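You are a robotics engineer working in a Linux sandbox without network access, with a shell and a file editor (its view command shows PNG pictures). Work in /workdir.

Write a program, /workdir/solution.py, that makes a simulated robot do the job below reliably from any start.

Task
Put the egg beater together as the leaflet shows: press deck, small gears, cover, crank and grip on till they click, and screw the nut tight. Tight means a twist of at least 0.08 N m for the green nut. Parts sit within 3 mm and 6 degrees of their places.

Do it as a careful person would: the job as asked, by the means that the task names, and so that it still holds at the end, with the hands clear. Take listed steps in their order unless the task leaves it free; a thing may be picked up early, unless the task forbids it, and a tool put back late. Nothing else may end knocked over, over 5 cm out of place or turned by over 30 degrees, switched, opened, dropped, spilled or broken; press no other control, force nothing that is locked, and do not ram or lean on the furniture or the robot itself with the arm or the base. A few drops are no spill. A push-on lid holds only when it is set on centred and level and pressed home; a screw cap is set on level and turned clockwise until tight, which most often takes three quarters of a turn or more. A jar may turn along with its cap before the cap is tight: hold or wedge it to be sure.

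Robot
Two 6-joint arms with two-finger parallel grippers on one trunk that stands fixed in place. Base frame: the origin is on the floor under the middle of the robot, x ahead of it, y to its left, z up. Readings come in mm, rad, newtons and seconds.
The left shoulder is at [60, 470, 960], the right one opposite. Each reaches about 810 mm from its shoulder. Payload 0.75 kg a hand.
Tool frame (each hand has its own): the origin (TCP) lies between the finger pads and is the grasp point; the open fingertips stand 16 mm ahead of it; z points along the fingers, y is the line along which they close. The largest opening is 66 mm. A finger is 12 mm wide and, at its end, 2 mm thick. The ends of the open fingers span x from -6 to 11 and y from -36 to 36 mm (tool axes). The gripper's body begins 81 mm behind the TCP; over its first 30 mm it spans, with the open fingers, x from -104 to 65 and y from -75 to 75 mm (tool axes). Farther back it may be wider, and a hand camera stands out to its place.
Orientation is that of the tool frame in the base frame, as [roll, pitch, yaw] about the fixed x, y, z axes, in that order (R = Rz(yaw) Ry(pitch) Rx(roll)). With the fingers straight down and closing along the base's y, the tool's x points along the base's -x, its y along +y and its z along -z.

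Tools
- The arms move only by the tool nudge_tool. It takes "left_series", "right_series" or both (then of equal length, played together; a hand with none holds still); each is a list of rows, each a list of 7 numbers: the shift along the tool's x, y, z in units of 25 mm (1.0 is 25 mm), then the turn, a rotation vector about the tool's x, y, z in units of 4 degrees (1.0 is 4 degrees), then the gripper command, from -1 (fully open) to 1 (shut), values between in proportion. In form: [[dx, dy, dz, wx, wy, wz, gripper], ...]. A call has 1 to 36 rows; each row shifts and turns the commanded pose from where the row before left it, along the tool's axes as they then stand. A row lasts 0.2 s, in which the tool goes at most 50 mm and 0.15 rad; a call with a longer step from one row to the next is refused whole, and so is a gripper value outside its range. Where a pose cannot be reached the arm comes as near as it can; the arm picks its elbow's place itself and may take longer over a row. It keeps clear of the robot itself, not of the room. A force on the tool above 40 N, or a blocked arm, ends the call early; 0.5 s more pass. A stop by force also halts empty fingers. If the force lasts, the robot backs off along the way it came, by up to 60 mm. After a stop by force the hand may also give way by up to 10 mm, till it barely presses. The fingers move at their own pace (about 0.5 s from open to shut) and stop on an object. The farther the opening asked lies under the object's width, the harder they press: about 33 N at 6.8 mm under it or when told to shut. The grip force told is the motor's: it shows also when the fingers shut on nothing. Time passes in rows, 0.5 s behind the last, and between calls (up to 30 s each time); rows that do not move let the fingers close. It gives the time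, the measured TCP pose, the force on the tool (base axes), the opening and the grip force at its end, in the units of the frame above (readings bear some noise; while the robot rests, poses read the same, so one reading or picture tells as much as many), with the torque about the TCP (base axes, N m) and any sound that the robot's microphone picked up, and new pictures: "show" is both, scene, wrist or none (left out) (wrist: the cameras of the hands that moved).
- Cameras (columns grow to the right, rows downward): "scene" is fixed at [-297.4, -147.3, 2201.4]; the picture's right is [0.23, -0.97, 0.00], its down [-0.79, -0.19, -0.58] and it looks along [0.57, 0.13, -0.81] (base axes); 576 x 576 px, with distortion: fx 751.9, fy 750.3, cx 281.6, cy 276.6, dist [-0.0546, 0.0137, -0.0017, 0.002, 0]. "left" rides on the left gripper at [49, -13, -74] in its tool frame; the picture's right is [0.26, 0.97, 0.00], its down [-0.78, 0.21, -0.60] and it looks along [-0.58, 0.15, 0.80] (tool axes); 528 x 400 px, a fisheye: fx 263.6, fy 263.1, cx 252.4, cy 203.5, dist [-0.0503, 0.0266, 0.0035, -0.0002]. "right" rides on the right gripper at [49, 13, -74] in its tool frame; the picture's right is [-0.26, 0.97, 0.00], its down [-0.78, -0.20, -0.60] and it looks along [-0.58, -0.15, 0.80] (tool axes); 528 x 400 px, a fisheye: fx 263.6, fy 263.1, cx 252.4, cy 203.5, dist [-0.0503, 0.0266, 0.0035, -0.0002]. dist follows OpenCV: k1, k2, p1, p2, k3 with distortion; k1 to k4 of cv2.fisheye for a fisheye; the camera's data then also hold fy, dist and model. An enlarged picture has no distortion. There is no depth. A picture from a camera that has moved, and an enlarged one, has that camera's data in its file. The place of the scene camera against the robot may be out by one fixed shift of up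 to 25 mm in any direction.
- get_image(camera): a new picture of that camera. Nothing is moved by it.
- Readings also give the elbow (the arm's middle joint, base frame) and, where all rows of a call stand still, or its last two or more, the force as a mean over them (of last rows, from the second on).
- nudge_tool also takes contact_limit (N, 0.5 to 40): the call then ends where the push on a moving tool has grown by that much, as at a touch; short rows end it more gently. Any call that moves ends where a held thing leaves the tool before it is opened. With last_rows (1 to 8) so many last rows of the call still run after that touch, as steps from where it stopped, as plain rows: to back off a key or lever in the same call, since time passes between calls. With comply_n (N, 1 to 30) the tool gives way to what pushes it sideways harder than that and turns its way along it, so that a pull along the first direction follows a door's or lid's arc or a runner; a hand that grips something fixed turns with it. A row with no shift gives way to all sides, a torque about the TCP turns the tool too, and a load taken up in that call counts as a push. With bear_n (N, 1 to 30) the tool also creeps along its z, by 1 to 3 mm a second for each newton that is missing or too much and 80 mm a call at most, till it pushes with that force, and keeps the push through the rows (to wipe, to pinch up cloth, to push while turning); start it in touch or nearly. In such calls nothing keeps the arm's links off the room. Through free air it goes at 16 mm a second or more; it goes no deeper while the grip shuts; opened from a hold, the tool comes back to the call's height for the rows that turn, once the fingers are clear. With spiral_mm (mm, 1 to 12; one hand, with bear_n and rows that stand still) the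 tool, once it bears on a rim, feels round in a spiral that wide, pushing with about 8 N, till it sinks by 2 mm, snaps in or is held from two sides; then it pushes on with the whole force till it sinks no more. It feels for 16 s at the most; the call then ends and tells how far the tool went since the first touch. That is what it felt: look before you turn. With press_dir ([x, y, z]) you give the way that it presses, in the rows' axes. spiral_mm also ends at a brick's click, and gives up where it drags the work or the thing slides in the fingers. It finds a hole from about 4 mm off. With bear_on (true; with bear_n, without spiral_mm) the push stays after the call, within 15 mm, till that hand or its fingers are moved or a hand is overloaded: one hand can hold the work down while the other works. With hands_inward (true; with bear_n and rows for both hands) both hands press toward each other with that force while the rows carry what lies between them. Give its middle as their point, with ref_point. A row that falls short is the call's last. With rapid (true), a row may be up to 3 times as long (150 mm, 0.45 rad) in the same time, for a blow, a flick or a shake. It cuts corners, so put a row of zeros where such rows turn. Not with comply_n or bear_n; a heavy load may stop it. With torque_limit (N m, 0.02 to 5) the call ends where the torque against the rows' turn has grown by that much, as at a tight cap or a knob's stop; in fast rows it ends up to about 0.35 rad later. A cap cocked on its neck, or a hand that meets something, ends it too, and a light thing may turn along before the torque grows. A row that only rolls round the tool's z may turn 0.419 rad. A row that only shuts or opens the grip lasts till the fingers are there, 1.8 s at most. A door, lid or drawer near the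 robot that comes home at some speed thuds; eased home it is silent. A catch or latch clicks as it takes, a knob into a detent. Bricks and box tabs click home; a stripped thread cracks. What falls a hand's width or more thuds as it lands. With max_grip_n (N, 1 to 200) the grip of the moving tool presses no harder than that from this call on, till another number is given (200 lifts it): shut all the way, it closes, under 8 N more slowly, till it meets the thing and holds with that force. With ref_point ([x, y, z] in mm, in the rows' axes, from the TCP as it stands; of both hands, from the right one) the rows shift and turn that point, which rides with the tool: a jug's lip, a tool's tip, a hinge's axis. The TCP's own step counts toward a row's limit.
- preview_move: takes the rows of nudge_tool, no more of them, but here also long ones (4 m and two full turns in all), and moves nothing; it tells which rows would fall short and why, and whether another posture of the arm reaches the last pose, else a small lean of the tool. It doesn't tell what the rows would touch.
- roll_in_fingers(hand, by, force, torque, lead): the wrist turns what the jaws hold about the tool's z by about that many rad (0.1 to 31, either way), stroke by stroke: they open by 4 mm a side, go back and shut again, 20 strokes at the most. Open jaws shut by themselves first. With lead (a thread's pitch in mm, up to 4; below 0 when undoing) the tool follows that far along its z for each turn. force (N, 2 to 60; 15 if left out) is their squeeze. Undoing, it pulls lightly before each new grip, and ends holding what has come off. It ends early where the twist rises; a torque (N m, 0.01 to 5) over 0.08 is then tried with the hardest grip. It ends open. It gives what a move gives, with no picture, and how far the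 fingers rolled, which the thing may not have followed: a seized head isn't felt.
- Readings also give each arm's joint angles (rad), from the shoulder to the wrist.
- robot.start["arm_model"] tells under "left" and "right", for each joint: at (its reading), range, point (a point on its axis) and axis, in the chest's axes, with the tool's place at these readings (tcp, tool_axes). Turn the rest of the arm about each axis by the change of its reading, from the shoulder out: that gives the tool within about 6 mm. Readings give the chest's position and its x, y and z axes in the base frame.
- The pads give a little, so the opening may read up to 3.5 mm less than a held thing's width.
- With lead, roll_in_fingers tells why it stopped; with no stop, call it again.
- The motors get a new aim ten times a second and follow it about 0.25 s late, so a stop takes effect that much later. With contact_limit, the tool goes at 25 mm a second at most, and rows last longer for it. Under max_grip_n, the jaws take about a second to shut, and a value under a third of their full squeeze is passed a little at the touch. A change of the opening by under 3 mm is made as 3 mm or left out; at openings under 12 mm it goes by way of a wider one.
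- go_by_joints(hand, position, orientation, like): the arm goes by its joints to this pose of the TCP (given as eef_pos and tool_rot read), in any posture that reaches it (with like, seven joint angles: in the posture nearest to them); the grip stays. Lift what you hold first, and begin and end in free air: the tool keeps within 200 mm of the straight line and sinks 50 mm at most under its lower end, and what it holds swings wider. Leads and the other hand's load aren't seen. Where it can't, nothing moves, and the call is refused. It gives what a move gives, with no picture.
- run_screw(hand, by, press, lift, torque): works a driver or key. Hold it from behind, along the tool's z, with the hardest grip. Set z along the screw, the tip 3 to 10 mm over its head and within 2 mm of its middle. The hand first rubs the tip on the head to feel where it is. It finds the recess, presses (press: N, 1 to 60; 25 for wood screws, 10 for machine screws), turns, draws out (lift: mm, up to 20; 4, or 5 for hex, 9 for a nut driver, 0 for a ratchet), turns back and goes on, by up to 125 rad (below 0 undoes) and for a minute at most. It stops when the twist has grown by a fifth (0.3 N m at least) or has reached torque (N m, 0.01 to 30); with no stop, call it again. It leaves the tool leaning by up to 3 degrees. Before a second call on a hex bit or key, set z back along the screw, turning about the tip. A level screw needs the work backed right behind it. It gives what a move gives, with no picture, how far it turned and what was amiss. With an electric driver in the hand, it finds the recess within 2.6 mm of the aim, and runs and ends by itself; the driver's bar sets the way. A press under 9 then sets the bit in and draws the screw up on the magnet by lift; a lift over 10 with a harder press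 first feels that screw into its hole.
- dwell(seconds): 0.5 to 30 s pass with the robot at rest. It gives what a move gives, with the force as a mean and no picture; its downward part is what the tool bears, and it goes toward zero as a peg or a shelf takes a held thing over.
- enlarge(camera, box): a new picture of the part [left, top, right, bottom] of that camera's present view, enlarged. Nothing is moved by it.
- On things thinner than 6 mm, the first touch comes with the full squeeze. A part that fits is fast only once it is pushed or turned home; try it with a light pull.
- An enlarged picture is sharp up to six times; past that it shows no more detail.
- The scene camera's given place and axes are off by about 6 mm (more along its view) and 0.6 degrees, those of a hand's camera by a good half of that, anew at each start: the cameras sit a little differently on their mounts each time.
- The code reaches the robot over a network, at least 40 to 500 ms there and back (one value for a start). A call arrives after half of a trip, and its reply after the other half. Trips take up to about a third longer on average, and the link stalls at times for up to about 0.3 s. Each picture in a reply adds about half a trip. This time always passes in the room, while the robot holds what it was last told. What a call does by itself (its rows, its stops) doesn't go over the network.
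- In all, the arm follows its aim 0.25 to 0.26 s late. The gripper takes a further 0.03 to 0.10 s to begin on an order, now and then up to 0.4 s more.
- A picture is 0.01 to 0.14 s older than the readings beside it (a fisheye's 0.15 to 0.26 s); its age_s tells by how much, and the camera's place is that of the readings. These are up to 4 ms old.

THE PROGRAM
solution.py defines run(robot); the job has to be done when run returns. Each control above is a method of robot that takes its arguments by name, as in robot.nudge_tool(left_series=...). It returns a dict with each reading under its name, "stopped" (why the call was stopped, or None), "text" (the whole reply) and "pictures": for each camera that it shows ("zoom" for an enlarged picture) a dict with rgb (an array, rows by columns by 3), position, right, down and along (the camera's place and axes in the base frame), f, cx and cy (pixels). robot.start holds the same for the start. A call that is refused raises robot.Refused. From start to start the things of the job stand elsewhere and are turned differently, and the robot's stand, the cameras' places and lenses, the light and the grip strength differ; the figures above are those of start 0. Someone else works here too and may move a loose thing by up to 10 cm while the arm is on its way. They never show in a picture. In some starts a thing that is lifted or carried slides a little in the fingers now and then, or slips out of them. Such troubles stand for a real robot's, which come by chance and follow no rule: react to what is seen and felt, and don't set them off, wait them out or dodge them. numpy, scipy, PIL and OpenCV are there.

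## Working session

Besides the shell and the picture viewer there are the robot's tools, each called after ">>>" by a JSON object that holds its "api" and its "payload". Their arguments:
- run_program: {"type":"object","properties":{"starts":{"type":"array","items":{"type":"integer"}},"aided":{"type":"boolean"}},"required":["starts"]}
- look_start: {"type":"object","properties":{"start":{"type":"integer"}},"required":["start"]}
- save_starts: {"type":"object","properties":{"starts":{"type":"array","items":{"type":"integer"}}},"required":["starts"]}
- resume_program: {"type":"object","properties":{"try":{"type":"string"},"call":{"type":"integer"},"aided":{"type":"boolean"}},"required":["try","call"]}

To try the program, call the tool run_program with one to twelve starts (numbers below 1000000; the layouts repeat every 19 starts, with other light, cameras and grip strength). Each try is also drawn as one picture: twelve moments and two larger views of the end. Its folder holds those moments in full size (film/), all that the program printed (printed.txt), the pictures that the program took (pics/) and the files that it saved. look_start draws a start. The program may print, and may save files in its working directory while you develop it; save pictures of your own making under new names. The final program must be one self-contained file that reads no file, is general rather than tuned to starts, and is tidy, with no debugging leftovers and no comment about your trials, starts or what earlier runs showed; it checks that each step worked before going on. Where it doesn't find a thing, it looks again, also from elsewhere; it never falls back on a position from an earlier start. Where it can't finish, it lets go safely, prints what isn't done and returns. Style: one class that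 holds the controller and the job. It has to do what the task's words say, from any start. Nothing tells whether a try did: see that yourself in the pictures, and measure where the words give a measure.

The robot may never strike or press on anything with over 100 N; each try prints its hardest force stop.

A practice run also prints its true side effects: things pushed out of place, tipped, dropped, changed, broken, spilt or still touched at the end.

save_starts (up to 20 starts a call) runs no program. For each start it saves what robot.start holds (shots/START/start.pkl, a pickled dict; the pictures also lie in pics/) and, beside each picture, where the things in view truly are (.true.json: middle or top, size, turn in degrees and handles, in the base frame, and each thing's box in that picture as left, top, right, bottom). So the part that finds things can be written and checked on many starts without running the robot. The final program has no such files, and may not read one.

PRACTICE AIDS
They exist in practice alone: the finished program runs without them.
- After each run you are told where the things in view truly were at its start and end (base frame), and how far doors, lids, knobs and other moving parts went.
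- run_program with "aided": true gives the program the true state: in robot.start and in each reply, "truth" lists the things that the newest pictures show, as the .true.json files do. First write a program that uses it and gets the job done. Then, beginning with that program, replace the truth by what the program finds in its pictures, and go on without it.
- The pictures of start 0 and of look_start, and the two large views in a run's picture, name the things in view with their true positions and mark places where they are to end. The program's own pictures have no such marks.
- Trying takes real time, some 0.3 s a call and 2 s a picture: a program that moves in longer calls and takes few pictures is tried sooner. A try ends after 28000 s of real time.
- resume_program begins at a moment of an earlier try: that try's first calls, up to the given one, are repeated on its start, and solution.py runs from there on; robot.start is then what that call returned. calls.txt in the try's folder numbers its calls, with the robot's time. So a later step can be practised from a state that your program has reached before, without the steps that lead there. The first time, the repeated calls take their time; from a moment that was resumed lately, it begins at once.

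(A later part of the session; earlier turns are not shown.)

```bash
cd /workdir; cat src/d_choose.py; cat src/e_hand.py
```

```text
    # ---- Choosing a grasp ----

    @staticmethod
    def grasp_pose(thing, grasp):
        """The tool's pose for a grasp, which is (lean, azimuth, roll)."""
        lean, azimuth, roll = grasp
        spot = thing.place + PARTS[thing.kind].height * thing.axes[:, 2]
        if not is_lying(thing):
            axes = leaning(lean, azimuth)
            return spot + heading(azimuth) - axes @ TIP, axes
        axes = leaning(lean, bearing(-thing.axes[:, 2]), roll)
        depth = min(5.8, spot[2] - TOP - 3.3) - 6 * abs(np.sin(lean))
        return spot + depth / np.cos(lean) * axes[:, 2] - axes @ (TIP - [6, 0, 0]), axes

    def grasps(self, hand, thing):
        """The ways in which a hand might take a part."""
        if is_lying(thing):
            return [(lean * DEG, 0, roll) for lean in range(-50, 56, 5) for roll in (0, np.pi)]
        azimuths = (round(self.azimuth(hand, thing.place) / (10 * DEG)) + np.arange(-8, 9)) * 10 * DEG
        if thing.kind == "crank":
            azimuths = azimuths[np.abs(wrap(azimuths - bearing(thing.axes[:, 0]), np.pi)) < 30 * DEG]
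        return [(lean * DEG, azimuth, 0) for lean in range(30, 66, 5) for azimuth in azimuths]

    def ease(self, hand, place, axes, thing, rise, margin):
        """How well a hand that holds a part comes down to a pose: 0 at best, -inf if not at all."""
        stretch = self.stretch(hand, place + rise * UP, axes)
        if stretch > REACH or any(self.posture(hand, place + z * UP, axes) is None for z in (0, rise)):
            return -np.inf
        points = [place + z * UP + hand_points(PARTS[thing.kind].width + spare) @ axes.T
                  for z, spare in ((0, 0), (0, margin), (12, margin), (25, margin))]
        room = self.clearance(np.concatenate(points), [thing], 12)
        if room < 1.5:
            return -np.inf
        aside = axes[:, 2] @ heading(self.azimuth(hand, place) + np.pi / 2) / 0.45
        return -(aside ** 2 + 6 / room - 0.5 + (max(stretch - 540, 0) / 45) ** 2)

    def choose(self, thing, goals, known=None):
        """The best way to carry a part to one of the goals, each of which has a merit of its own."""
        known = {} if known is None else known
        best = Record(ease=-np.inf)
        for hand in HANDS:
            picks = []
            for grasp in self.grasps(hand, thing):
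                place, axes = self.grasp_pose(thing, grasp)
                picks.append((0.5 * self.ease(hand, place, axes, thing, 20, 12), grasp))
            for ease, grasp in sorted(picks, reverse=True):
                if ease <= best.ease:
                    break
                place, axes = self.grasp_pose(thing, grasp)
                for goal in goals:
                    spin = goal.axes @ thing.axes.T
                    pose = goal.place + spin @ (place - thing.place), spin @ axes
                    merit = ease + goal.merit
                    if goal.rise > 0:
                        merit -= ((pose[1][2, 2] + 0.67) / 0.26) ** 2 + 9 * (pose[1][2, 0] > 0)
                    key = (hand, *np.round(pose[0]), *np.round(20 * pose[1].ravel()))
                    if merit > best.ease and key not in known:
                        known[key] = self.ease(hand, *pose, thing, goal.rise or 20, 4)
                    if merit > best.ease and merit + known[key] > best.ease:
                        best = Record(ease=merit + known[key], hand=hand, grasp=grasp, goal=goal)
        return best

    @staticmethod
    def goals(thing, place, spins, rise):
        """Poses of a part at a place, turned by these spins; upright if it is to come down from a rise."""
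        axes = righting(thing.axes[:, 2]) @ thing.axes if rise else thing.axes
        return [Record(place=place, axes=turn(spin * UP) @ axes, rise=rise, merit=0.0) for spin in spins]

    def free_spots(self, thing):
        """Places among the parts' first ones where a part could be put down, the handiest first."""
        spots = [thing.place] * bool(thing.place[2] < TOP + 12)
        grid = GRID[::35, ::35].reshape(-1, 3)
        grid = grid[self.inside(grid, 45)] + (thing.place[2] - TOP) * is_lying(thing) * UP
        for spot in sorted(grid, key=lambda spot: np.linalg.norm(spot[:2] - [370, 0])):
            points = part_points(part(thing.kind, spot + 30 * UP, thing.axes))
            if self.clearance(np.r_[points, points - 8 * UP] * [1, 1, 0] + (TOP + 25) * UP, [thing]) >= 25:
                spots.append(spot)
        return spots

    def plan(self, thing, goals_of):
        """The best way to carry a part to its goal or, if there is no good one, to a handier place."""
        known = {}
        direct = self.choose(thing, goals_of(thing), known)
        best = Record(ease=direct.ease + 3)
        keyed = is_lying(thing) or thing.kind in ("deck", "crank")
        for spot in self.free_spots(thing)[:12]:
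            if best.ease > -5:
                break
            for spins in np.arange(0, 360, 30)[:, None] * DEG if keyed else [SPINS]:
                stops = self.goals(thing, spot, spins, 0)
                first = self.choose(thing, stops)
                if first.ease > best.ease:
                    was, thing.place, thing.axes = (thing.place, thing.axes), spot, first.goal.axes
                    first.ease = 0.3 * first.ease + self.choose(thing, goals_of(thing), known).ease
                    thing.place, thing.axes = was
                    best = max(best, first, key=lambda way: way.ease)
        if best.ease == -np.inf:
            raise Trouble(f"the {thing.kind} cannot be reached")
        return best if hasattr(best, "hand") else direct

    # ---- Taking and holding ----

    def locate(self, hand, thing):
        """Fit a loose part to an enlarged picture."""
        views = [self.zoom(hand, part_points(thing), 10)]
        period = SHAPES[thing.kind].period
        spins = yaws(min(period, 0.3), max(min(period / 8, 0.03), 0.01))
        if is_lying(thing):
            spins = np.r_[yaws(0.4, 0.04), yaws(0.4, 0.04) + np.pi * UP]
        search(views, [thing], self.things, (7, 7, 0))
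        search(views, [thing], self.things, (2, 2, 0.8), spins)
        tilt = 0.01 if thing.kind == "whisk" else 0
        found = fit(views, [([thing], middle(thing), [2, 2, 0.3, tilt, tilt, 0.05])], self.things)
        self.show("locate", views, [thing], found)
        if share(found) < PLAIN:
            raise Trouble(f"the {thing.kind} is not where it was")

    def take_up(self, hand, thing, grasp):
        """Take a part and lift it a little; False if from close by it turns out to lie otherwise."""
        arm, spec = self.arms[hand], PARTS[thing.kind]
        place, planned = self.grasp_pose(thing, grasp)
        arm.grip = 1 - (spec.width + 14) / 33
        self.travel(hand, *self.raised(hand, place, planned, place[2] + 24)[-1], rest=2)
        self.locate(hand, thing)
        place, axes = self.grasp_pose(thing, grasp)
        if axes[:, 1] @ planned[:, 1] < 0.9:
            return False
        self.move(hand, (place + 7 * UP, axes))
        self.settle(hand, place + 3 * UP, axes, 1.0)
        self.settle(hand, place, axes, 0.6)
        width = self.set_grip(hand, 0)
        print(f"took the {thing.kind}: {width:.1f} wide")
        tcp, tool = self.pose(hand)
        arm.load, arm.hold = thing, ((thing.place - tcp) @ tool, tool.T @ thing.axes)
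        arm.hold[0][1] -= (arm.hold[0] + spec.height * arm.hold[1][:, 2])[1]
        self.check_hold(hand)
        self.move(hand, *self.raised(hand, tcp, tool, tcp[2] + 22), step=6)
        return True

    def check_hold(self, hand):
        """Make sure by the fingers' opening that the load is between them."""
        arm = self.arms[hand]
        if arm.load is not None and abs(self.opening(hand) - PARTS[arm.load.kind].width + 1) > 3.4:
            kind, arm.load = arm.load.kind, None
            raise Trouble(f"the {kind} is not in the {hand} hand")

    def let_go(self, hand, margin=7):
        """Open the fingers a little and draw them away."""
        self.arms[hand].load = None
        self.set_grip(hand, self.opening(hand) + 1.5 + margin)
        tcp, tool = self.pose(hand)
        self.move(hand, *self.raised(hand, tcp, tool, tcp[2] + 30), step=6)

    def carry_pose(self, hand, place, axes):
        """The tool's pose that gives its load this pose."""
        hold = self.arms[hand].hold
        return place - axes @ hold[1].T @ hold[0], axes @ hold[1].T

    def put_down(self, hand, goal):
        """Put the load down on the worktop."""
        arm = self.arms[hand]
        place, axes = self.carry_pose(hand, goal.place, goal.axes)
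        self.travel(hand, place + 20 * UP, axes)
        self.settle(hand, place + 6 * UP, axes, 1.0)
        self.sink(hand, place, axes, EASY)
        self.relax(hand)
        arm.load.place[2], arm.load.axes = goal.place[2], goal.axes
        self.let_go(hand, 14)

    # ---- Setting on ----

    @staticmethod
    def spot(site, height):
        """The point at a height over the worktop on the axis of a site, which is (host, x)."""
        host, x = site
        return host.place + host.axes @ [x, 0, height - PARTS[host.kind].seat]

    def centre(self, thing):
        """Take a whisk to stand in the middle of its hole in the deck, or the crank to be on the post."""
        places = [self.spot((*self.every("deck"), x), PARTS[thing.kind].seat) for x in (0, *SIDES)]
        thing.place = min(places, key=lambda place: np.linalg.norm(place - thing.place))

    def aligned(self, hand, site, height):
        """The tool's pose that holds its load upright over a site, with its foot at this height."""
        load = self.arms[hand].load
        axes = righting(load.axes[:, 2]) @ load.axes
        if load.kind == "deck":
            axes = turn(wrap(bearing(site[0].axes[:, 0]) - bearing(axes[:, 0]), np.pi) * UP) @ axes
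        return self.carry_pose(hand, self.spot(site, height), axes)

    def watch(self, hand, spot, worker):
        """Bring a hand's camera to where it sees a spot from the side of the other hand's work."""
        busy = cKDTree(np.concatenate([self.body(OTHER[hand], (worker[0] + rise * UP, worker[1]))
                                       for rise in (-75, -50, -25, 0, 25)]))
        facing = bearing(worker[1][:, 2])
        best = -np.inf, None
        for azimuth in self.azimuth(hand, spot) + np.arange(-40, 41, 10) * DEG:
            for down in np.array([12, 22, 32]) * DEG:
                for distance in (150, 180, 210, 250, 300):
                    axes = leaning(70 * DEG - down, azimuth)
                    eye = spot - distance * (np.cos(down) * heading(azimuth) - np.sin(down) * UP)
                    place = eye - axes @ self.arms[hand].mount[0]
                    front = spot - 14 * heading(azimuth) + 5 * STAR
                    hidden = np.any([hidden_by(thing, front, eye) for thing in self.built], 0).mean()
                    merit = abs(np.sin(azimuth - facing)) - distance / 300 - abs(down - 22 * DEG) - hidden
                    if merit > best[0] and self.posture(hand, place, axes) is not None:
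                        points = self.body(hand, (place, axes), 66)
                        if min(self.clearance(points), busy.query(points)[0].min() - 16) > 24:
                            best = merit, (place, axes)
        if best[1] is None:
            raise Trouble(f"the {hand} camera cannot be brought near")
        self.arms[hand].grip = -1.0
        self.travel(hand, *best[1])

    def sight(self, hand, thing, site, reach):
        """Fit a part at or near its site, and the beater, to close views of both cameras."""
        arm, host = self.arms[hand], site[0]
        pin = self.spot(site, PARTS[thing.kind].gate)
        span = np.r_[part_points(thing), pin + 25 * STAR]
        views = [self.zoom(side, span, 2) for side in (hand, OTHER[hand])]
        tcp, tool = self.pose(hand)
        loose = [host] * (host.kind == "crank" or host.kind == "whisk" and arm.load is not None)
        rigid = [other for other in self.built if not among(other, loose) and other is not thing]
        period = SHAPES[thing.kind].period
        if period:
            search(views[:1], [thing], self.things, (reach, reach, 0), yaws(min(period, 0.4), min(period / 8, 0.03)),
                   views[0].axes)
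        groups = [([thing], tcp + tool @ TIP if arm.load else middle(thing), [1.5, 1.5, 1.5, 0.03, 0.03, 0.03]),
                  (rigid, pin, [2, 2, 1.5, 0.005, 0.005, 0.03])]
        for within in (reach + 2, 4):
            glances = [[glance(view, things, self.things, within) for view in views] for things in ([thing], rigid)]
            triangulate(views, [[thing], rigid], glances)
            fit(views, groups, self.things, WIDTHS[:6])
            if loose:
                self.centre(host)
        if loose:
            search(views, loose, self.things, (1.2, 1.2, 0), yaws(0.5 if host.kind == "crank" else 0.1, 0.02),
                   pivot=self.every("deck")[0].place)
            groups.append((loose, pin, [0.8, 0.8, 0.5, 0.003, 0.003, 0.03]))
        found = fit(views, groups, self.things, WIDTHS[4:])
        self.show("sight", views, [thing, *self.built], found)
        if share(found[1]) < SEEN:
            raise Trouble("the jar is not where it was")
        if share(found[0]) < PLAIN:
            raise Trouble(f"the {thing.kind} is not where it should be")
        if arm.load:
            arm.hold = (thing.place - tcp) @ tool, tool.T @ thing.axes

    def sink(self, hand, place, axes, force, gate=5.0):
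        """Go straight down toward a pose till a click or a push; how far above it the hand stays.

        The push is an easy one down to the gate, a height over the pose, and full only near the end.
        """
        push, heard, trim = 0.0, len(self.sounds), np.zeros(6)
        height = self.pose(hand)[0][2]
        while len(self.sounds) == heard and height > place[2] - 8:
            now = self.joints(hand)
            depth = 0.5 if push else np.clip(height - place[2], 1.5, 4.0)
            goal = np.r_[place[:2] + trim[:2], height - depth], turn(trim[3:]) @ axes
            joints = self.line(hand, now, [goal], 99)[-1]
            lags = self.lags(hand, joints)
            lag = np.where([0, 1, 1, 0, 0, 0], lags[1], lags.mean(0)) if push else np.where(joints < now, *lags)
            if not self.send(hand, [joints - lag - push * self.forward(hand, now)[2][2] / STIFFNESS]):
                break
            before, height = height, self.pose(hand)[0][2]
            self.trace("sink", hand, place, axes, push)
            limit = force if height - place[2] < 5 else min(force, GUIDED) if height - place[2] < gate else EASY
            if push > EASY:
                trim += 0.5 * apart((place, axes), self.pose(hand))
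            if before - height > 2.5:
                push = 0.0
            elif before - height < 0.5 and push >= limit:
                break
            elif before - height < 0.5 or push > EASY:
                push = min(limit, push + max(1.5, 0.3 * min(push, 10)))
        self.check_hold(hand)
        return height - place[2]

    def relax(self, hand):
        """Stop pushing."""
        now = self.joints(hand)
        self.send(hand, [now - self.lags(hand, now).mean(0)])

    def bring(self, hand, site, axes):
        """Carry the load over a site, and bring the other hand's camera to watch."""
        spec = PARTS[self.arms[hand].load.kind]
        hover = self.carry_pose(hand, self.spot(site, spec.entry), axes)
        self.travel(hand, *hover)
        self.watch(OTHER[hand], self.spot(site, spec.gate + (35 if spec.gate < 50 else -5)), hover)

    def aim(self, hand, site):
        """Bring the load's hole right over the site's pin."""
        arm = self.arms[hand]
        spec = PARTS[arm.load.kind]
        self.sight(hand, arm.load, site, 5)
        self.move(hand, self.aligned(hand, site, max(spec.gate + 7, arm.load.place[2] - TOP - 60)))
        self.settle(hand, *self.aligned(hand, site, spec.gate + 5), 0.8, arm.hold[0])
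        self.sight(hand, arm.load, site, 3)
        self.settle(hand, *self.aligned(hand, site, spec.gate + 2.5), 0.5, arm.hold[0])

    def set_on(self, hand, site):
        """Set the load on its site and press it home."""
        kind = self.arms[hand].load.kind
        spec = PARTS[kind]
        heard = len(self.sounds)
        for _ in range(5):
            self.aim(hand, site)
            left = self.sink(hand, *self.aligned(hand, site, spec.seat), FIRM if spec.clicks else 2 * EASY,
                             spec.gate - spec.seat - 6)
            self.relax(hand)
            if any("snap" in sound for sound in self.sounds[heard:]) if spec.clicks else left < 2.5:
                return
            self.move(hand, self.aligned(hand, site, spec.gate + 7), step=5)
        raise Trouble(f"the {kind} does not go home")

    def show(self, *_):
        pass

    def trace(self, *_):
        pass
```

```bash
cd /workdir; cat src/c_cal.py; cat src/c_find.py; cat tools/devjob.py; cat tools/dev.py tools/lg.sh
```

```text
    # ---- Pictures and calibration ----

    def make_view(self, hand, reply):
        self.listen(reply)
        (picture,) = reply["pictures"].values()
        view = Record(hand=hand, rgb=picture["rgb"], joints=self.joints(hand), dist=picture.get("dist"),
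                      focal=np.array([picture["f"], picture.get("fy", picture["f"])]),
                      centre=np.array([picture["cx"], picture["cy"]]),
                      arms=[(side, self.joints(side), self.opening(side)) for side in HANDS])
        self.place_view(view)
        return view

    def place_view(self, view):
        view.place, view.axes = self.camera_pose(view.hand, view.joints)
        view.hands = [(*self.true_forward(side, joints)[:2], opening) for side, joints, opening in view.arms]

    def camera_pose(self, hand, joints, errors=None):
        arm = self.arms[hand]
        errors = arm.errors if errors is None else errors
        tcp, tool, _ = self.true_forward(hand, joints, errors)
        return tcp + tool @ (arm.mount[0] + errors[12:15]), tool @ turn(errors[15:18]) @ arm.mount[1]

    def look(self, hand):
        """The whole picture of a hand's camera."""
        view = self.make_view(hand, self.robot.get_image(camera=hand))
        self.arms[hand].lens = view
        return view

    def zoom(self, hand, points, margin):
        """An enlarged picture of a hand's camera that takes in these points with a margin."""
        lens = Record(**vars(self.arms[hand].lens))
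        lens.place, lens.axes = self.camera_pose(hand, self.joints(hand))
        size = np.array(lens.rgb.shape[1::-1])
        pixels = np.clip(project(lens, points), 0, size)
        margin *= lens.focal[0] / np.linalg.norm(points.mean(0) - lens.place)
        half = np.clip(np.ptp(pixels, axis=0).max() / 2 + margin, 42, 150)
        middle = np.clip((pixels.min(0) + pixels.max(0)) / 2, half, size - half)
        box = np.round(np.r_[middle - half, middle + half]).astype(int).tolist()
        return self.make_view(hand, self.robot.enlarge(camera=hand, box=box))

    @staticmethod
    def grain(view):
        """The worktop's grain as seen from straight above, and where it is plain to see."""
        pixels = project(view, GRID)
        grey = np.log(sample(view.rgb, pixels).astype(np.float32).mean(2) + 10)
        grain = blur(grey, 1.0) - blur(grey, 4.0)
        reach = np.linalg.norm(GRID - view.place, axis=2)
        coarseness = reach ** 2 / (view.place[2] - TOP) / view.focal[0]
        inside = sample(np.ones(view.rgb.shape[:2], np.float32), pixels) > 0.99
        edges = np.abs(blur(grey, 2.0) - blur(grey, 6.0)) > 0.13
        return grain, ~widen(edges | ~inside | (coarseness > 2.8), 5)

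    @staticmethod
    def match_grain(first, second, search, half=12):
        """Pairs of cells at which two maps of the grain show the same patch."""
        room = ~widen(~first[1], 2 * half + 1) & ~widen(~second[1], half)
        border = search + half
        pairs = []
        for cell in np.argwhere(room[border:-border:16, border:-border:16]) * 16 + border:
            i, j = cell
            score = cv2.matchTemplate(second[0][i - border:i + border + 1, j - border:j + border + 1],
                                      first[0][i - half:i + half + 1, j - half:j + half + 1],
                                      cv2.TM_CCOEFF_NORMED)
            a, b = np.unravel_index(score.argmax(), score.shape)
            if score[a, b] > 0.6 and 0 < a < 2 * search and 0 < b < 2 * search:
                peaks = np.array([score[a - 1:a + 2, b], score[a, b - 1:b + 2]])
                fine = (peaks[:, 2] - peaks[:, 0]) / (2 * (peaks @ [-1, 2, -1]) + 1e-9)
                pairs.append([cell, cell + [a - search, b - search] + fine])
        return np.reshape(pairs, (-1, 2, 2))

    def calibrate(self, views):
        """Fit the errors of both arms, so that all views agree about the worktop's grain."""
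        for search, spreads in ((50, (30, 15, 8, 4, 2, 1)), (8, (2, 1, 0.5)), (3, (0.5, 0.4))):
            maps = [self.grain(view) for view in views]
            links = []
            for i, j in zip(*np.triu_indices(len(views), 1)):
                cells = self.match_grain(maps[i], maps[j], search)
                if len(cells) >= 6:
                    points = GRID[0, 0] + np.pad(cells, ((0, 0), (0, 0), (0, 1)))
                    links.append([(k, (points[:, side] - views[k].place) @ views[k].axes)
                                  for side, k in enumerate((i, j))])
            if not links:
                return 0, np.inf
            for spread in spreads:
                misses = self.refine_errors(views, links, spread)
        return int((misses < 1).sum()), float(np.median(misses))

    def refine_errors(self, views, links, spread):
        """One robust least-squares step on the arms' errors and a small slack of each view."""
        count = len(ERROR_SPREAD)
        slack = np.tile([0.25, 0.25, 0.25, 0.04 * DEG, 0.04 * DEG, 0.04 * DEG], len(views))
        chain = np.c_[np.zeros((6 * len(views), 2 * count)), np.diag(slack)]
        for k, view in enumerate(views):
            errors = self.arms[view.hand].errors
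            for i, change in enumerate(np.diag(ERROR_SPREAD) * 1e-3):
                place, axes = self.camera_pose(view.hand, view.joints, errors + change)
                chain[6 * k:6 * k + 6, HANDS.index(view.hand) * count + i] = 1e3 * np.r_[
                    place - view.place, turn_of(axes @ view.axes.T)]
        normal, pull, misses = np.zeros((len(slack),) * 2), np.zeros(len(slack)), []
        for link in links:
            spots, slopes = [], []
            for k, rays in link:
                rays = rays @ views[k].axes.T
                rays = rays * (TOP - views[k].place[2]) / rays[:, 2:]
                slide = np.eye(3)[:2] - rays[:, :2, None] / rays[:, 2:, None] * UP
                spots.append((views[k].place + rays)[:, :2])
                slopes.append(np.concatenate([slide, np.cross(rays[:, None], slide)], 2))
            miss, slope = spots[0] - spots[1], np.concatenate([slopes[0], -slopes[1]], 2)
            misses.append(np.linalg.norm(miss, axis=1))
            weight = 1 / (spread ** 2 + misses[-1] ** 2)
            index = np.concatenate([6 * k + np.arange(6) for k, _ in link])
            normal[np.ix_(index, index)] += np.einsum("n,nai,naj->ij", weight, slope, slope)
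            pull[index] += np.einsum("n,nai,na->i", weight, slope, miss)
        now = np.r_[np.concatenate([self.arms[hand].errors / ERROR_SPREAD for hand in HANDS]),
                    np.zeros(len(slack))]
        step = -np.linalg.solve(chain.T @ normal @ chain + np.eye(len(now)), chain.T @ pull + now)
        for i, hand in enumerate(HANDS):
            self.arms[hand].errors += step[i * count:(i + 1) * count] * ERROR_SPREAD
        for view in views:
            self.place_view(view)
        return np.concatenate(misses)

    def survey(self, offset=np.zeros(3)):
        """Pictures of the worktop that the empty hands take from many poses."""
        for hand in HANDS[::-1] if not self.things else sorted(HANDS, key=lambda hand: -self.pose(hand)[0][2]):
            self.park(hand)
        roof = max([part_points(thing)[:, 2].max() for thing in self.built]) + 25
        views = []
        for hand in HANDS:
            for *place, lean, azimuth, roll in SURVEY[hand] * (self.arms[hand].load is None):
                place, axes = place + offset, leaning(lean * DEG, azimuth * DEG, roll * DEG)
                place[2] += max(0, roof - self.body(hand, (place, axes))[:, 2].min())
                if self.solve(hand, place, axes) is not None:
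                    self.arms[hand].grip = -1.0
                    self.travel(hand, place, axes, rest=3)
                    views.append(self.look(hand))
            self.park(hand)
        return views

    # ---- Finding the parts ----

    @staticmethod
    def layers(views, points):
        """The logarithm of the colours that each view shows at a grid of points."""
        return np.ma.array([np.log(sample(view.rgb, project(view, points)) + np.float32(8)) for view in views],
                           mask=[np.dstack([widen(~shown(view, points), 3)] * 3) for view in views])

    def balance(self, views):
        """Note the colour in which each view shows the worktop."""
        layers = self.layers(views, GRID[160:360:4, 170:900:4]).reshape(len(views), -1, 3)
        grounds = np.ma.median(layers, 1, keepdims=True)
        for _ in range(3):
            common = np.ma.median(layers - grounds, 0)
            grounds = np.ma.median(layers - common + np.ma.median(common, 0), 1, keepdims=True)
        for view, ground in zip(views, grounds.filled(4)):
            view.ground = ground

    def tints(self, views, points):
        """Redness, blueness and lightness against the worktop, as most views show them at a grid of points."""
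        layers = self.layers(views, points) - np.array([view.ground for view in views])[:, None]
        red, green, blue = np.ma.median(layers, 0).filled(-3).transpose(2, 0, 1)
        return np.dstack([red - green, blue - green, (red + green + blue) / 3]).astype(np.float32)

    def map_area(self, tints):
        """Note where the worktop begins, where the hob does and where the leaflet's foot runs."""
        bare = (np.abs(blur(tints, 1.0) + [0, 0, 0.15]) < [0.15, 0.1, 0.5]).all(2)
        x, y = CELLS[..., 0], CELLS[..., 1]
        share = bare[:, np.abs(y[0] + 130) < 320].mean(1)
        runs = np.cumsum(share < 0.33)
        rows = x[(runs == np.bincount(runs, share).argmax()) & (share >= 0.33), 0]
        rear = (x > rows[-1] - 170) & (x < rows[-1] - 10)
        bands = ((y + 0.4 * x + 1000) / 4).astype(int)[rear]
        left = 4 * np.flatnonzero(np.bincount(bands, bare[rear]) > 60)[-1] - 1000
        self.area = Record(front=rows[0], back=rows[-1] - 8, left=left - 12)

    def inside(self, points, margin):
        """Which points are over the free strip of the worktop, by a margin."""
        x, y = points[..., 0], points[..., 1]
        return (x > self.area.front + margin) & (x < self.area.back - margin) & (y + 0.4 * x < self.area.left - margin)

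    @staticmethod
    def likeness(tints, *kinds):
        """How much each cell has the colour of one of these parts, from 0 to 1."""
        return np.max([np.exp(-0.5 * (((tints - LOOKS[kind].tint) / LOOKS[kind].spread) ** 2).sum(2))
                       for kind in kinds], 0)

    @staticmethod
    def patches(likeness, looks):
        """The middles of the best few patches that fill a part's disc and leave a ring round it empty."""
        radius = np.linalg.norm(np.mgrid[-45:46, -45:46] * 2.0, axis=0)
        disc, ring = radius <= looks.inner, np.abs(radius - looks.outer - 5) < 5
        score = cv2.filter2D(likeness, -1, disc / disc.sum() - 1.5 * ring / ring.sum(),
                             borderType=cv2.BORDER_CONSTANT)
        labels = cv2.connectedComponents(np.uint8(widen(likeness > 0.3, 3)))[1]
        spots = []
        while len(spots) < 3 and score.max() > 0.2:
            peak = CELLS[np.unravel_index(score.argmax(), score.shape)]
            near = np.linalg.norm(CELLS - peak, axis=2)
            patch = np.isin(labels, labels[near <= looks.inner]) & (labels > 0) & (near < 1.6 * looks.outer)
            spots.append(CELLS[patch].mean(0) if looks.outer > 1.5 * looks.inner and patch.any() else peak)
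            score[near < 1.6 * looks.outer] = 0
        return spots

    def pin_down(self, things, views, reach, spins=(UP * 0,)):
        """Fit parts that stand together to the nearest whole pictures; the share of their edges that was found."""
        spot = middle(things[0])
        near = sorted((view for view in views if shown(view, spot[None])[0]),
                      key=lambda view: np.linalg.norm(view.place - spot))[:7]
        if len(near) < 2:
            return 0.0
        scene = self.things + [thing for thing in things if not among(thing, self.things)]
        if len(spins) > 1:
            search(near, things, scene, (reach, reach, 0), spins)
        search(near, things, scene, (reach, reach, 0))
        found = fit(near, [(things, spot, [3, 3, 0.3, 0, 0, 0.1])], scene, np.geomspace(2, 0.8, 5), 1.5)
        self.show("pin", near[:0], things, found)
        return share(found)

    def key(self, things, views, height):
        """Turn parts to the two marks, pins or holes, that they have at a height."""
        pivot = things[0].place
        angles = np.arange(360) * DEG
        rings = np.array([[radius * heading(angle) + height * UP for angle in angles] for radius in (28, 30, 32)])
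        tints = self.tints(views, pivot + rings).mean(0)
        odd = np.linalg.norm((tints - np.median(tints, 0)) * [2, 2, 1], axis=1)
        odd = blur(np.tile(odd[:180] + odd[180:], 3)[None], 10)[0, 180:360]
        spin = wrap(angles[odd.argmax()] - bearing(things[0].axes[:, 0]), np.pi)
        for thing in things:
            displace(thing, 0, spin * UP, pivot)

    def find_beater(self, views):
        """Find the jar with all that is on it."""
        jar = self.built[0]
        decked, cranked = (among(*self.every(kind), self.built) for kind in ("deck", "crank"))
        height, kinds = (93, ("deck", "cover")) if decked else (7, ("jar",))
        likeness = self.likeness(self.tints(views, CELLS + height * UP), *kinds) * self.inside(CELLS, -20)
        for spot in self.patches(likeness, LOOKS[kinds[0]]):
            shift = spot - jar.place
            for thing in self.built:
                thing.place = thing.place + shift
            self.pin_down(self.built, views, 10, yaws(2 * np.pi * cranked, 0.1))
            if not cranked:
                self.key(self.built, views, height + 5 * decked)
            if self.pin_down(self.built, views, 2) > SEEN:
                return
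        raise Trouble("the jar is not seen")

    def find(self, thing, views, tints):
        """Find a part on the worktop by its colour and its edges; False if it is not seen."""
        free = self.inside(CELLS, 0)
        for other in self.things:
            free &= distance_to(other, CELLS.reshape(-1, 3) + 3 * UP).reshape(free.shape) > 8
        best = 0.0
        for spot in self.patches(self.likeness(tints, thing.kind) * free, LOOKS[thing.kind]):
            for tilt, height in [(0, 0), *RESTS.get(thing.kind, ())]:
                guess = part(thing.kind, spot + height * UP, turn([0, tilt, 0]))
                guess.place[:2] += (spot - middle(guess))[:2]
                span = 2 * np.pi if tilt else {"crank": 2 * np.pi, "rack": np.pi}.get(thing.kind, 0)
                merit = self.pin_down([guess], views, 10, yaws(span, 0.15))
                if merit > best:
                    best, thing.place, thing.axes = merit, guess.place, guess.axes
            if best > 0.55:
                break
        if thing.kind == "deck":
            self.key([thing], views, 13)
        return best > SEEN

    def find_whisk(self, whisk, views):
        """Find a whisk on a pin of the rack; False if it is not seen."""
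        for rack in self.every("rack"):
            for x in (-38, 38):
                whisk.place, whisk.axes = rack.place + rack.axes @ [x, 0, 14], rack.axes
                taken = any(np.linalg.norm(other.place - whisk.place) < 20 for other in self.things)
                if not taken and self.pin_down([whisk], views, 4, yaws(np.pi / 3, 0.1)) > 0.4:
                    return True
        return False

    def every(self, kind):
        return [thing for thing in self.parts if thing.kind == kind]

    def take_stock(self, views):
        """Find the beater in a survey's views and, if both hands took part, all that is still loose."""
        self.balance(views)
        if len({view.hand for view in views}) < 2:
            return self.find_beater(views)
        tints = self.tints(views, CELLS + 7 * UP)
        self.map_area(tints)
        self.things = list(self.built)
        self.find_beater(views)
        for thing in self.parts:
            if not among(thing, self.things):
                if self.find_whisk(thing, views) if thing.kind == "whisk" else self.find(thing, views, tints):
                    self.things.append(thing)

from dev import *; from job import *
from PIL import Image
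import copy,traceback
NAMES=dict(drive='drive gear',gear='small gear',grip='crank grip',nut='green nut',cover='gear cover',crank='crank arm',deck='gear deck',whisk='beater whisk',jar='beating jar',rack='whisk rack')
class Dev(EggBeater):
    """dev helpers: keep views, checkpoint state for resume"""
    def __init__(s,robot):
        s.calls=0; s.kept=[]; s.raw=robot; s.log=[]; s.nshow=0; outer=s
        class W:
            start=robot.start; Refused=getattr(robot,'Refused',Exception)
            def __getattr__(w,n):
                def f(**k):
                    outer.calls+=1; r=getattr(robot,n)(**k)
                    if 'truth' in r: outer.note_truth(r['truth'])
                    return r
                return f
        s.truth={}
        if robot.start.get('clock',1)==0: super().__init__(W())
        else: s.robot=W()
        if 'truth' in robot.start: s.note_truth(robot.start['truth'])
    def note_truth(s,T):
        for n in {t['name'] for t in T}:
            new=[t for t in T if t['name']==n]
            if n in('small gear','beater whisk') and len(new)==1 and len(s.truth.get(n,[]))==2:
                old=s.truth[n]; k=int(np.argmin([np.linalg.norm(np.subtract(o['centre'],new[0]['centre'])) for o in old])); old[k]=new[0]
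            else: s.truth[n]=new
    def make_view(s,hand,reply):
        v=super().make_view(hand,reply); (p,)=reply['pictures'].values(); v.given=(p['position'],np.c_[p['right'],p['down'],p['along']],*s.read_pose(hand))
        return v
    def take(s,r):
        n=len(s.sounds); super().take(r)
        for x in s.sounds[n:]: print('   SOUND',s.calls,x)
        if getattr(s,'verbose',0): print('     TEXT',[l for l in r['text'].splitlines() if not l.startswith(('left_','right_','chest','clock'))])
        if r['stopped']: print('   STOPPED',s.calls,r['stopped'])
        for h in HANDS:
            a=s.arms[h]
            if a.command is not None: s.log.append((s.calls,h,s.joints(h),a.command.copy(),np.r_[r[h+'_wrist_force'],r[h+'_wrist_torque']]))
    def from_truth(s):
        s.things=[]
        for kind,n in NAMES.items():
            for t in s.truth[n]:
                c=np.array(t['centre']); yaw=t['yaw']*DEG; c[:2]+=[-0.0075*c[1]+3,0.0075*c[0]+1]
                R=turn([0,0,yaw]); p=np.array([c[0],c[1],t['foot_top_z'][0]])
                if kind=='crank': p-=23*R[:,0]
                if kind=='grip': R=turn([0,0,yaw-100*DEG])@turn([0,87*DEG,0]); p=c-15*R[:,2]
                s.things.append(part(kind,p,R))
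        s.built=s.things[:0]+[s.get('jar')]; d=s.get('deck').place
        s.area=Record(back=max(t.place[0]+SHAPES[t.kind].bulk[-1][1] for t in s.things)+10,left=d[1]+.4*d[0]+140,front=min(t.place[0] for t in s.things)-50)
    def get(s,kind,k=0): return [t for t in getattr(s,'parts',s.things) if t.kind==kind][k]
    def keep(s,tag,v):
        v.tag=tag; v.tool=s.pose(v.hand); s.kept.append(v); Image.fromarray(v.rgb).save(f'k{len(s.kept)-1:03d}_{tag}.png'); return v
    def show(s,tag,views,things,found):
        name=f's{s.nshow:03d}_{tag}_{things[0].kind}'; s.nshow+=1
        print(f'[{s.calls}]',name,fmt(things[0].place),'tilt',fmt(things[0].axes[:2,2]/DEG),'yaw',round(bearing(things[0].axes[:,0])/DEG,1),'found',' '.join('%d/%d'%tuple(x) for x in np.reshape(found,(-1,2))))
        if not views: return
        mont([overlay(v,things,s.things,k=1.5) for v in views],name+'.jpg',len(views))
        pickle.dump(dict(views=[Record(**{k:x for k,x in vars(v).items() if k!='gradients'}) for v in views],things=s.things,shown=things,built=s.built,arms=s.arms),open(name+'.pkl','wb'))
    def trace(s,tag,hand,place,axes,push=0):
        a=s.arms[hand]; pt=a.hold[0] if a.load is not None else np.zeros(3); d,w=s.miss(hand,place,axes,pt)
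        print(f'  {tag}{s.calls}',fmt(-d),'r',fmt(-w/DEG),'P%.0f'%push,'F',fmt(s.reading[hand+'_wrist_force'],0))
    def dump(s): pickle.dump(dict(views=s.kept,arms=s.arms,truth=s.truth,log=s.log),open('kept.pkl','wb'))
    def checkpoint(s,name):
        print('CHECKPOINT',name,'call',s.calls)
        pickle.dump({k:v for k,v in vars(s).items() if k not in('robot','raw','kept','log')},open(f'cp_{name}.pkl','wb'))
    def restore(s,path):
        vars(s).update(pickle.load(open(path,'rb')))
        for h,a in s.arms.items():
            if a.play[0,1]>1.2*DEG: a.play=PLAY.copy()
            if not hasattr(a,'joints'):
                n=int(path.split('_start')[1].split('/')[0]); st=pickle.load(open(f'/workdir/shots/{n}/start.pkl','rb')); r=s.reading; s.reading=st; m=s.make_arm(h).mount; s.reading=r
                a.errors[12:15]+=a.mount[0]-m[0]; a.errors[15:18]+=turn_of(a.mount[1]@m[1].T); a.mount=m
        for t in s.things: vars(t).setdefault('covered',False)
        if getattr(s,'raw',None) is not None and 'left_joint angles' in s.raw.start: s.reading=s.raw.start
        n=len(s.sounds); EggBeater.take(s,s.reading); del s.sounds[n:]
def fmt(v,n=1): return ' '.join(f'{x:.{n}f}' for x in v)
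def ball(c,r): return np.asarray(c,float)+r*np.r_[np.eye(3),-np.eye(3)]
def overlay(v,things,scene=None,k=2,flip=True):
    im=cv2.resize(v.rgb,None,fx=k,fy=k,interpolation=cv2.INTER_CUBIC)
    for i,t in enumerate(things):
        pts,px,n=visible_edges(v,t,scene or things)
        for p in px: cv2.circle(im,tuple(int(x) for x in np.round(((p+.5)*k-.5)*8)),7,(0,255,255) if i==0 else (255,0,255),-1,cv2.LINE_AA,3)
    return np.ascontiguousarray(im[::-1,::-1]) if flip and v.hand!='scene' else im
from mont import mont
def say_truth(j,*kinds):
    for k in kinds:
        for t in j.truth[NAMES[k]]: print('   TRUE',k,t['centre'],t['foot_top_z'],t['yaw'])
def _done(s,t):
    print('DONE',t.kind,'clock',s.reading['clock'],'calls',s.calls); say_truth(s,t.kind,'jar')
Dev.trace_done=_done
def _trouble(s):
    print('TROUBLE at call',s.calls,'clock',s.reading['clock']); s.ntrouble=getattr(s,'ntrouble',0)+1
    if s.ntrouble>5: raise RuntimeError('too many troubles')
def _survey(s,views):
    pickle.dump(dict(views=views,arms=s.arms,truth=s.truth),open(f'survey{s.calls}.pkl','wb'))
Dev.trace_trouble=_trouble; Dev.trace_survey=_survey
def say_truth(j,*kinds):
    for k in kinds:
        for t in j.truth.get(NAMES[k],[]): print('   TRUE',k,t['centre'],t['foot_top_z'],t['yaw'])
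import sys,glob,pickle,time,os
import numpy as np
np.set_printoptions(precision=2,suppress=True,linewidth=200)
def source():
    return ''.join(open(f).read() for f in sorted(glob.glob('/workdir/src/*.py')))
def load():
    open('/workdir/tools/job.py','w').write(source())
if __name__=='__main__':
    load()
    if len(sys.argv)>1:
        open('/workdir/solution.py','w').write(source()+'\n\n'+open(sys.argv[1]).read())
#!/bin/bash
# usage: lg.sh RUN [pattern]
for d in /workdir/runs/$1*; do echo "== $(basename $d)"; grep -E "${2:-^calib|^DONE|again|Trouble|Error|STOPPED|thud|crack}" $d/log.txt | sed 's/ clock / /; s/ calls / #/; s/^DONE //' | cut -c1-170 | tr '\n' ';'; echo; done
```

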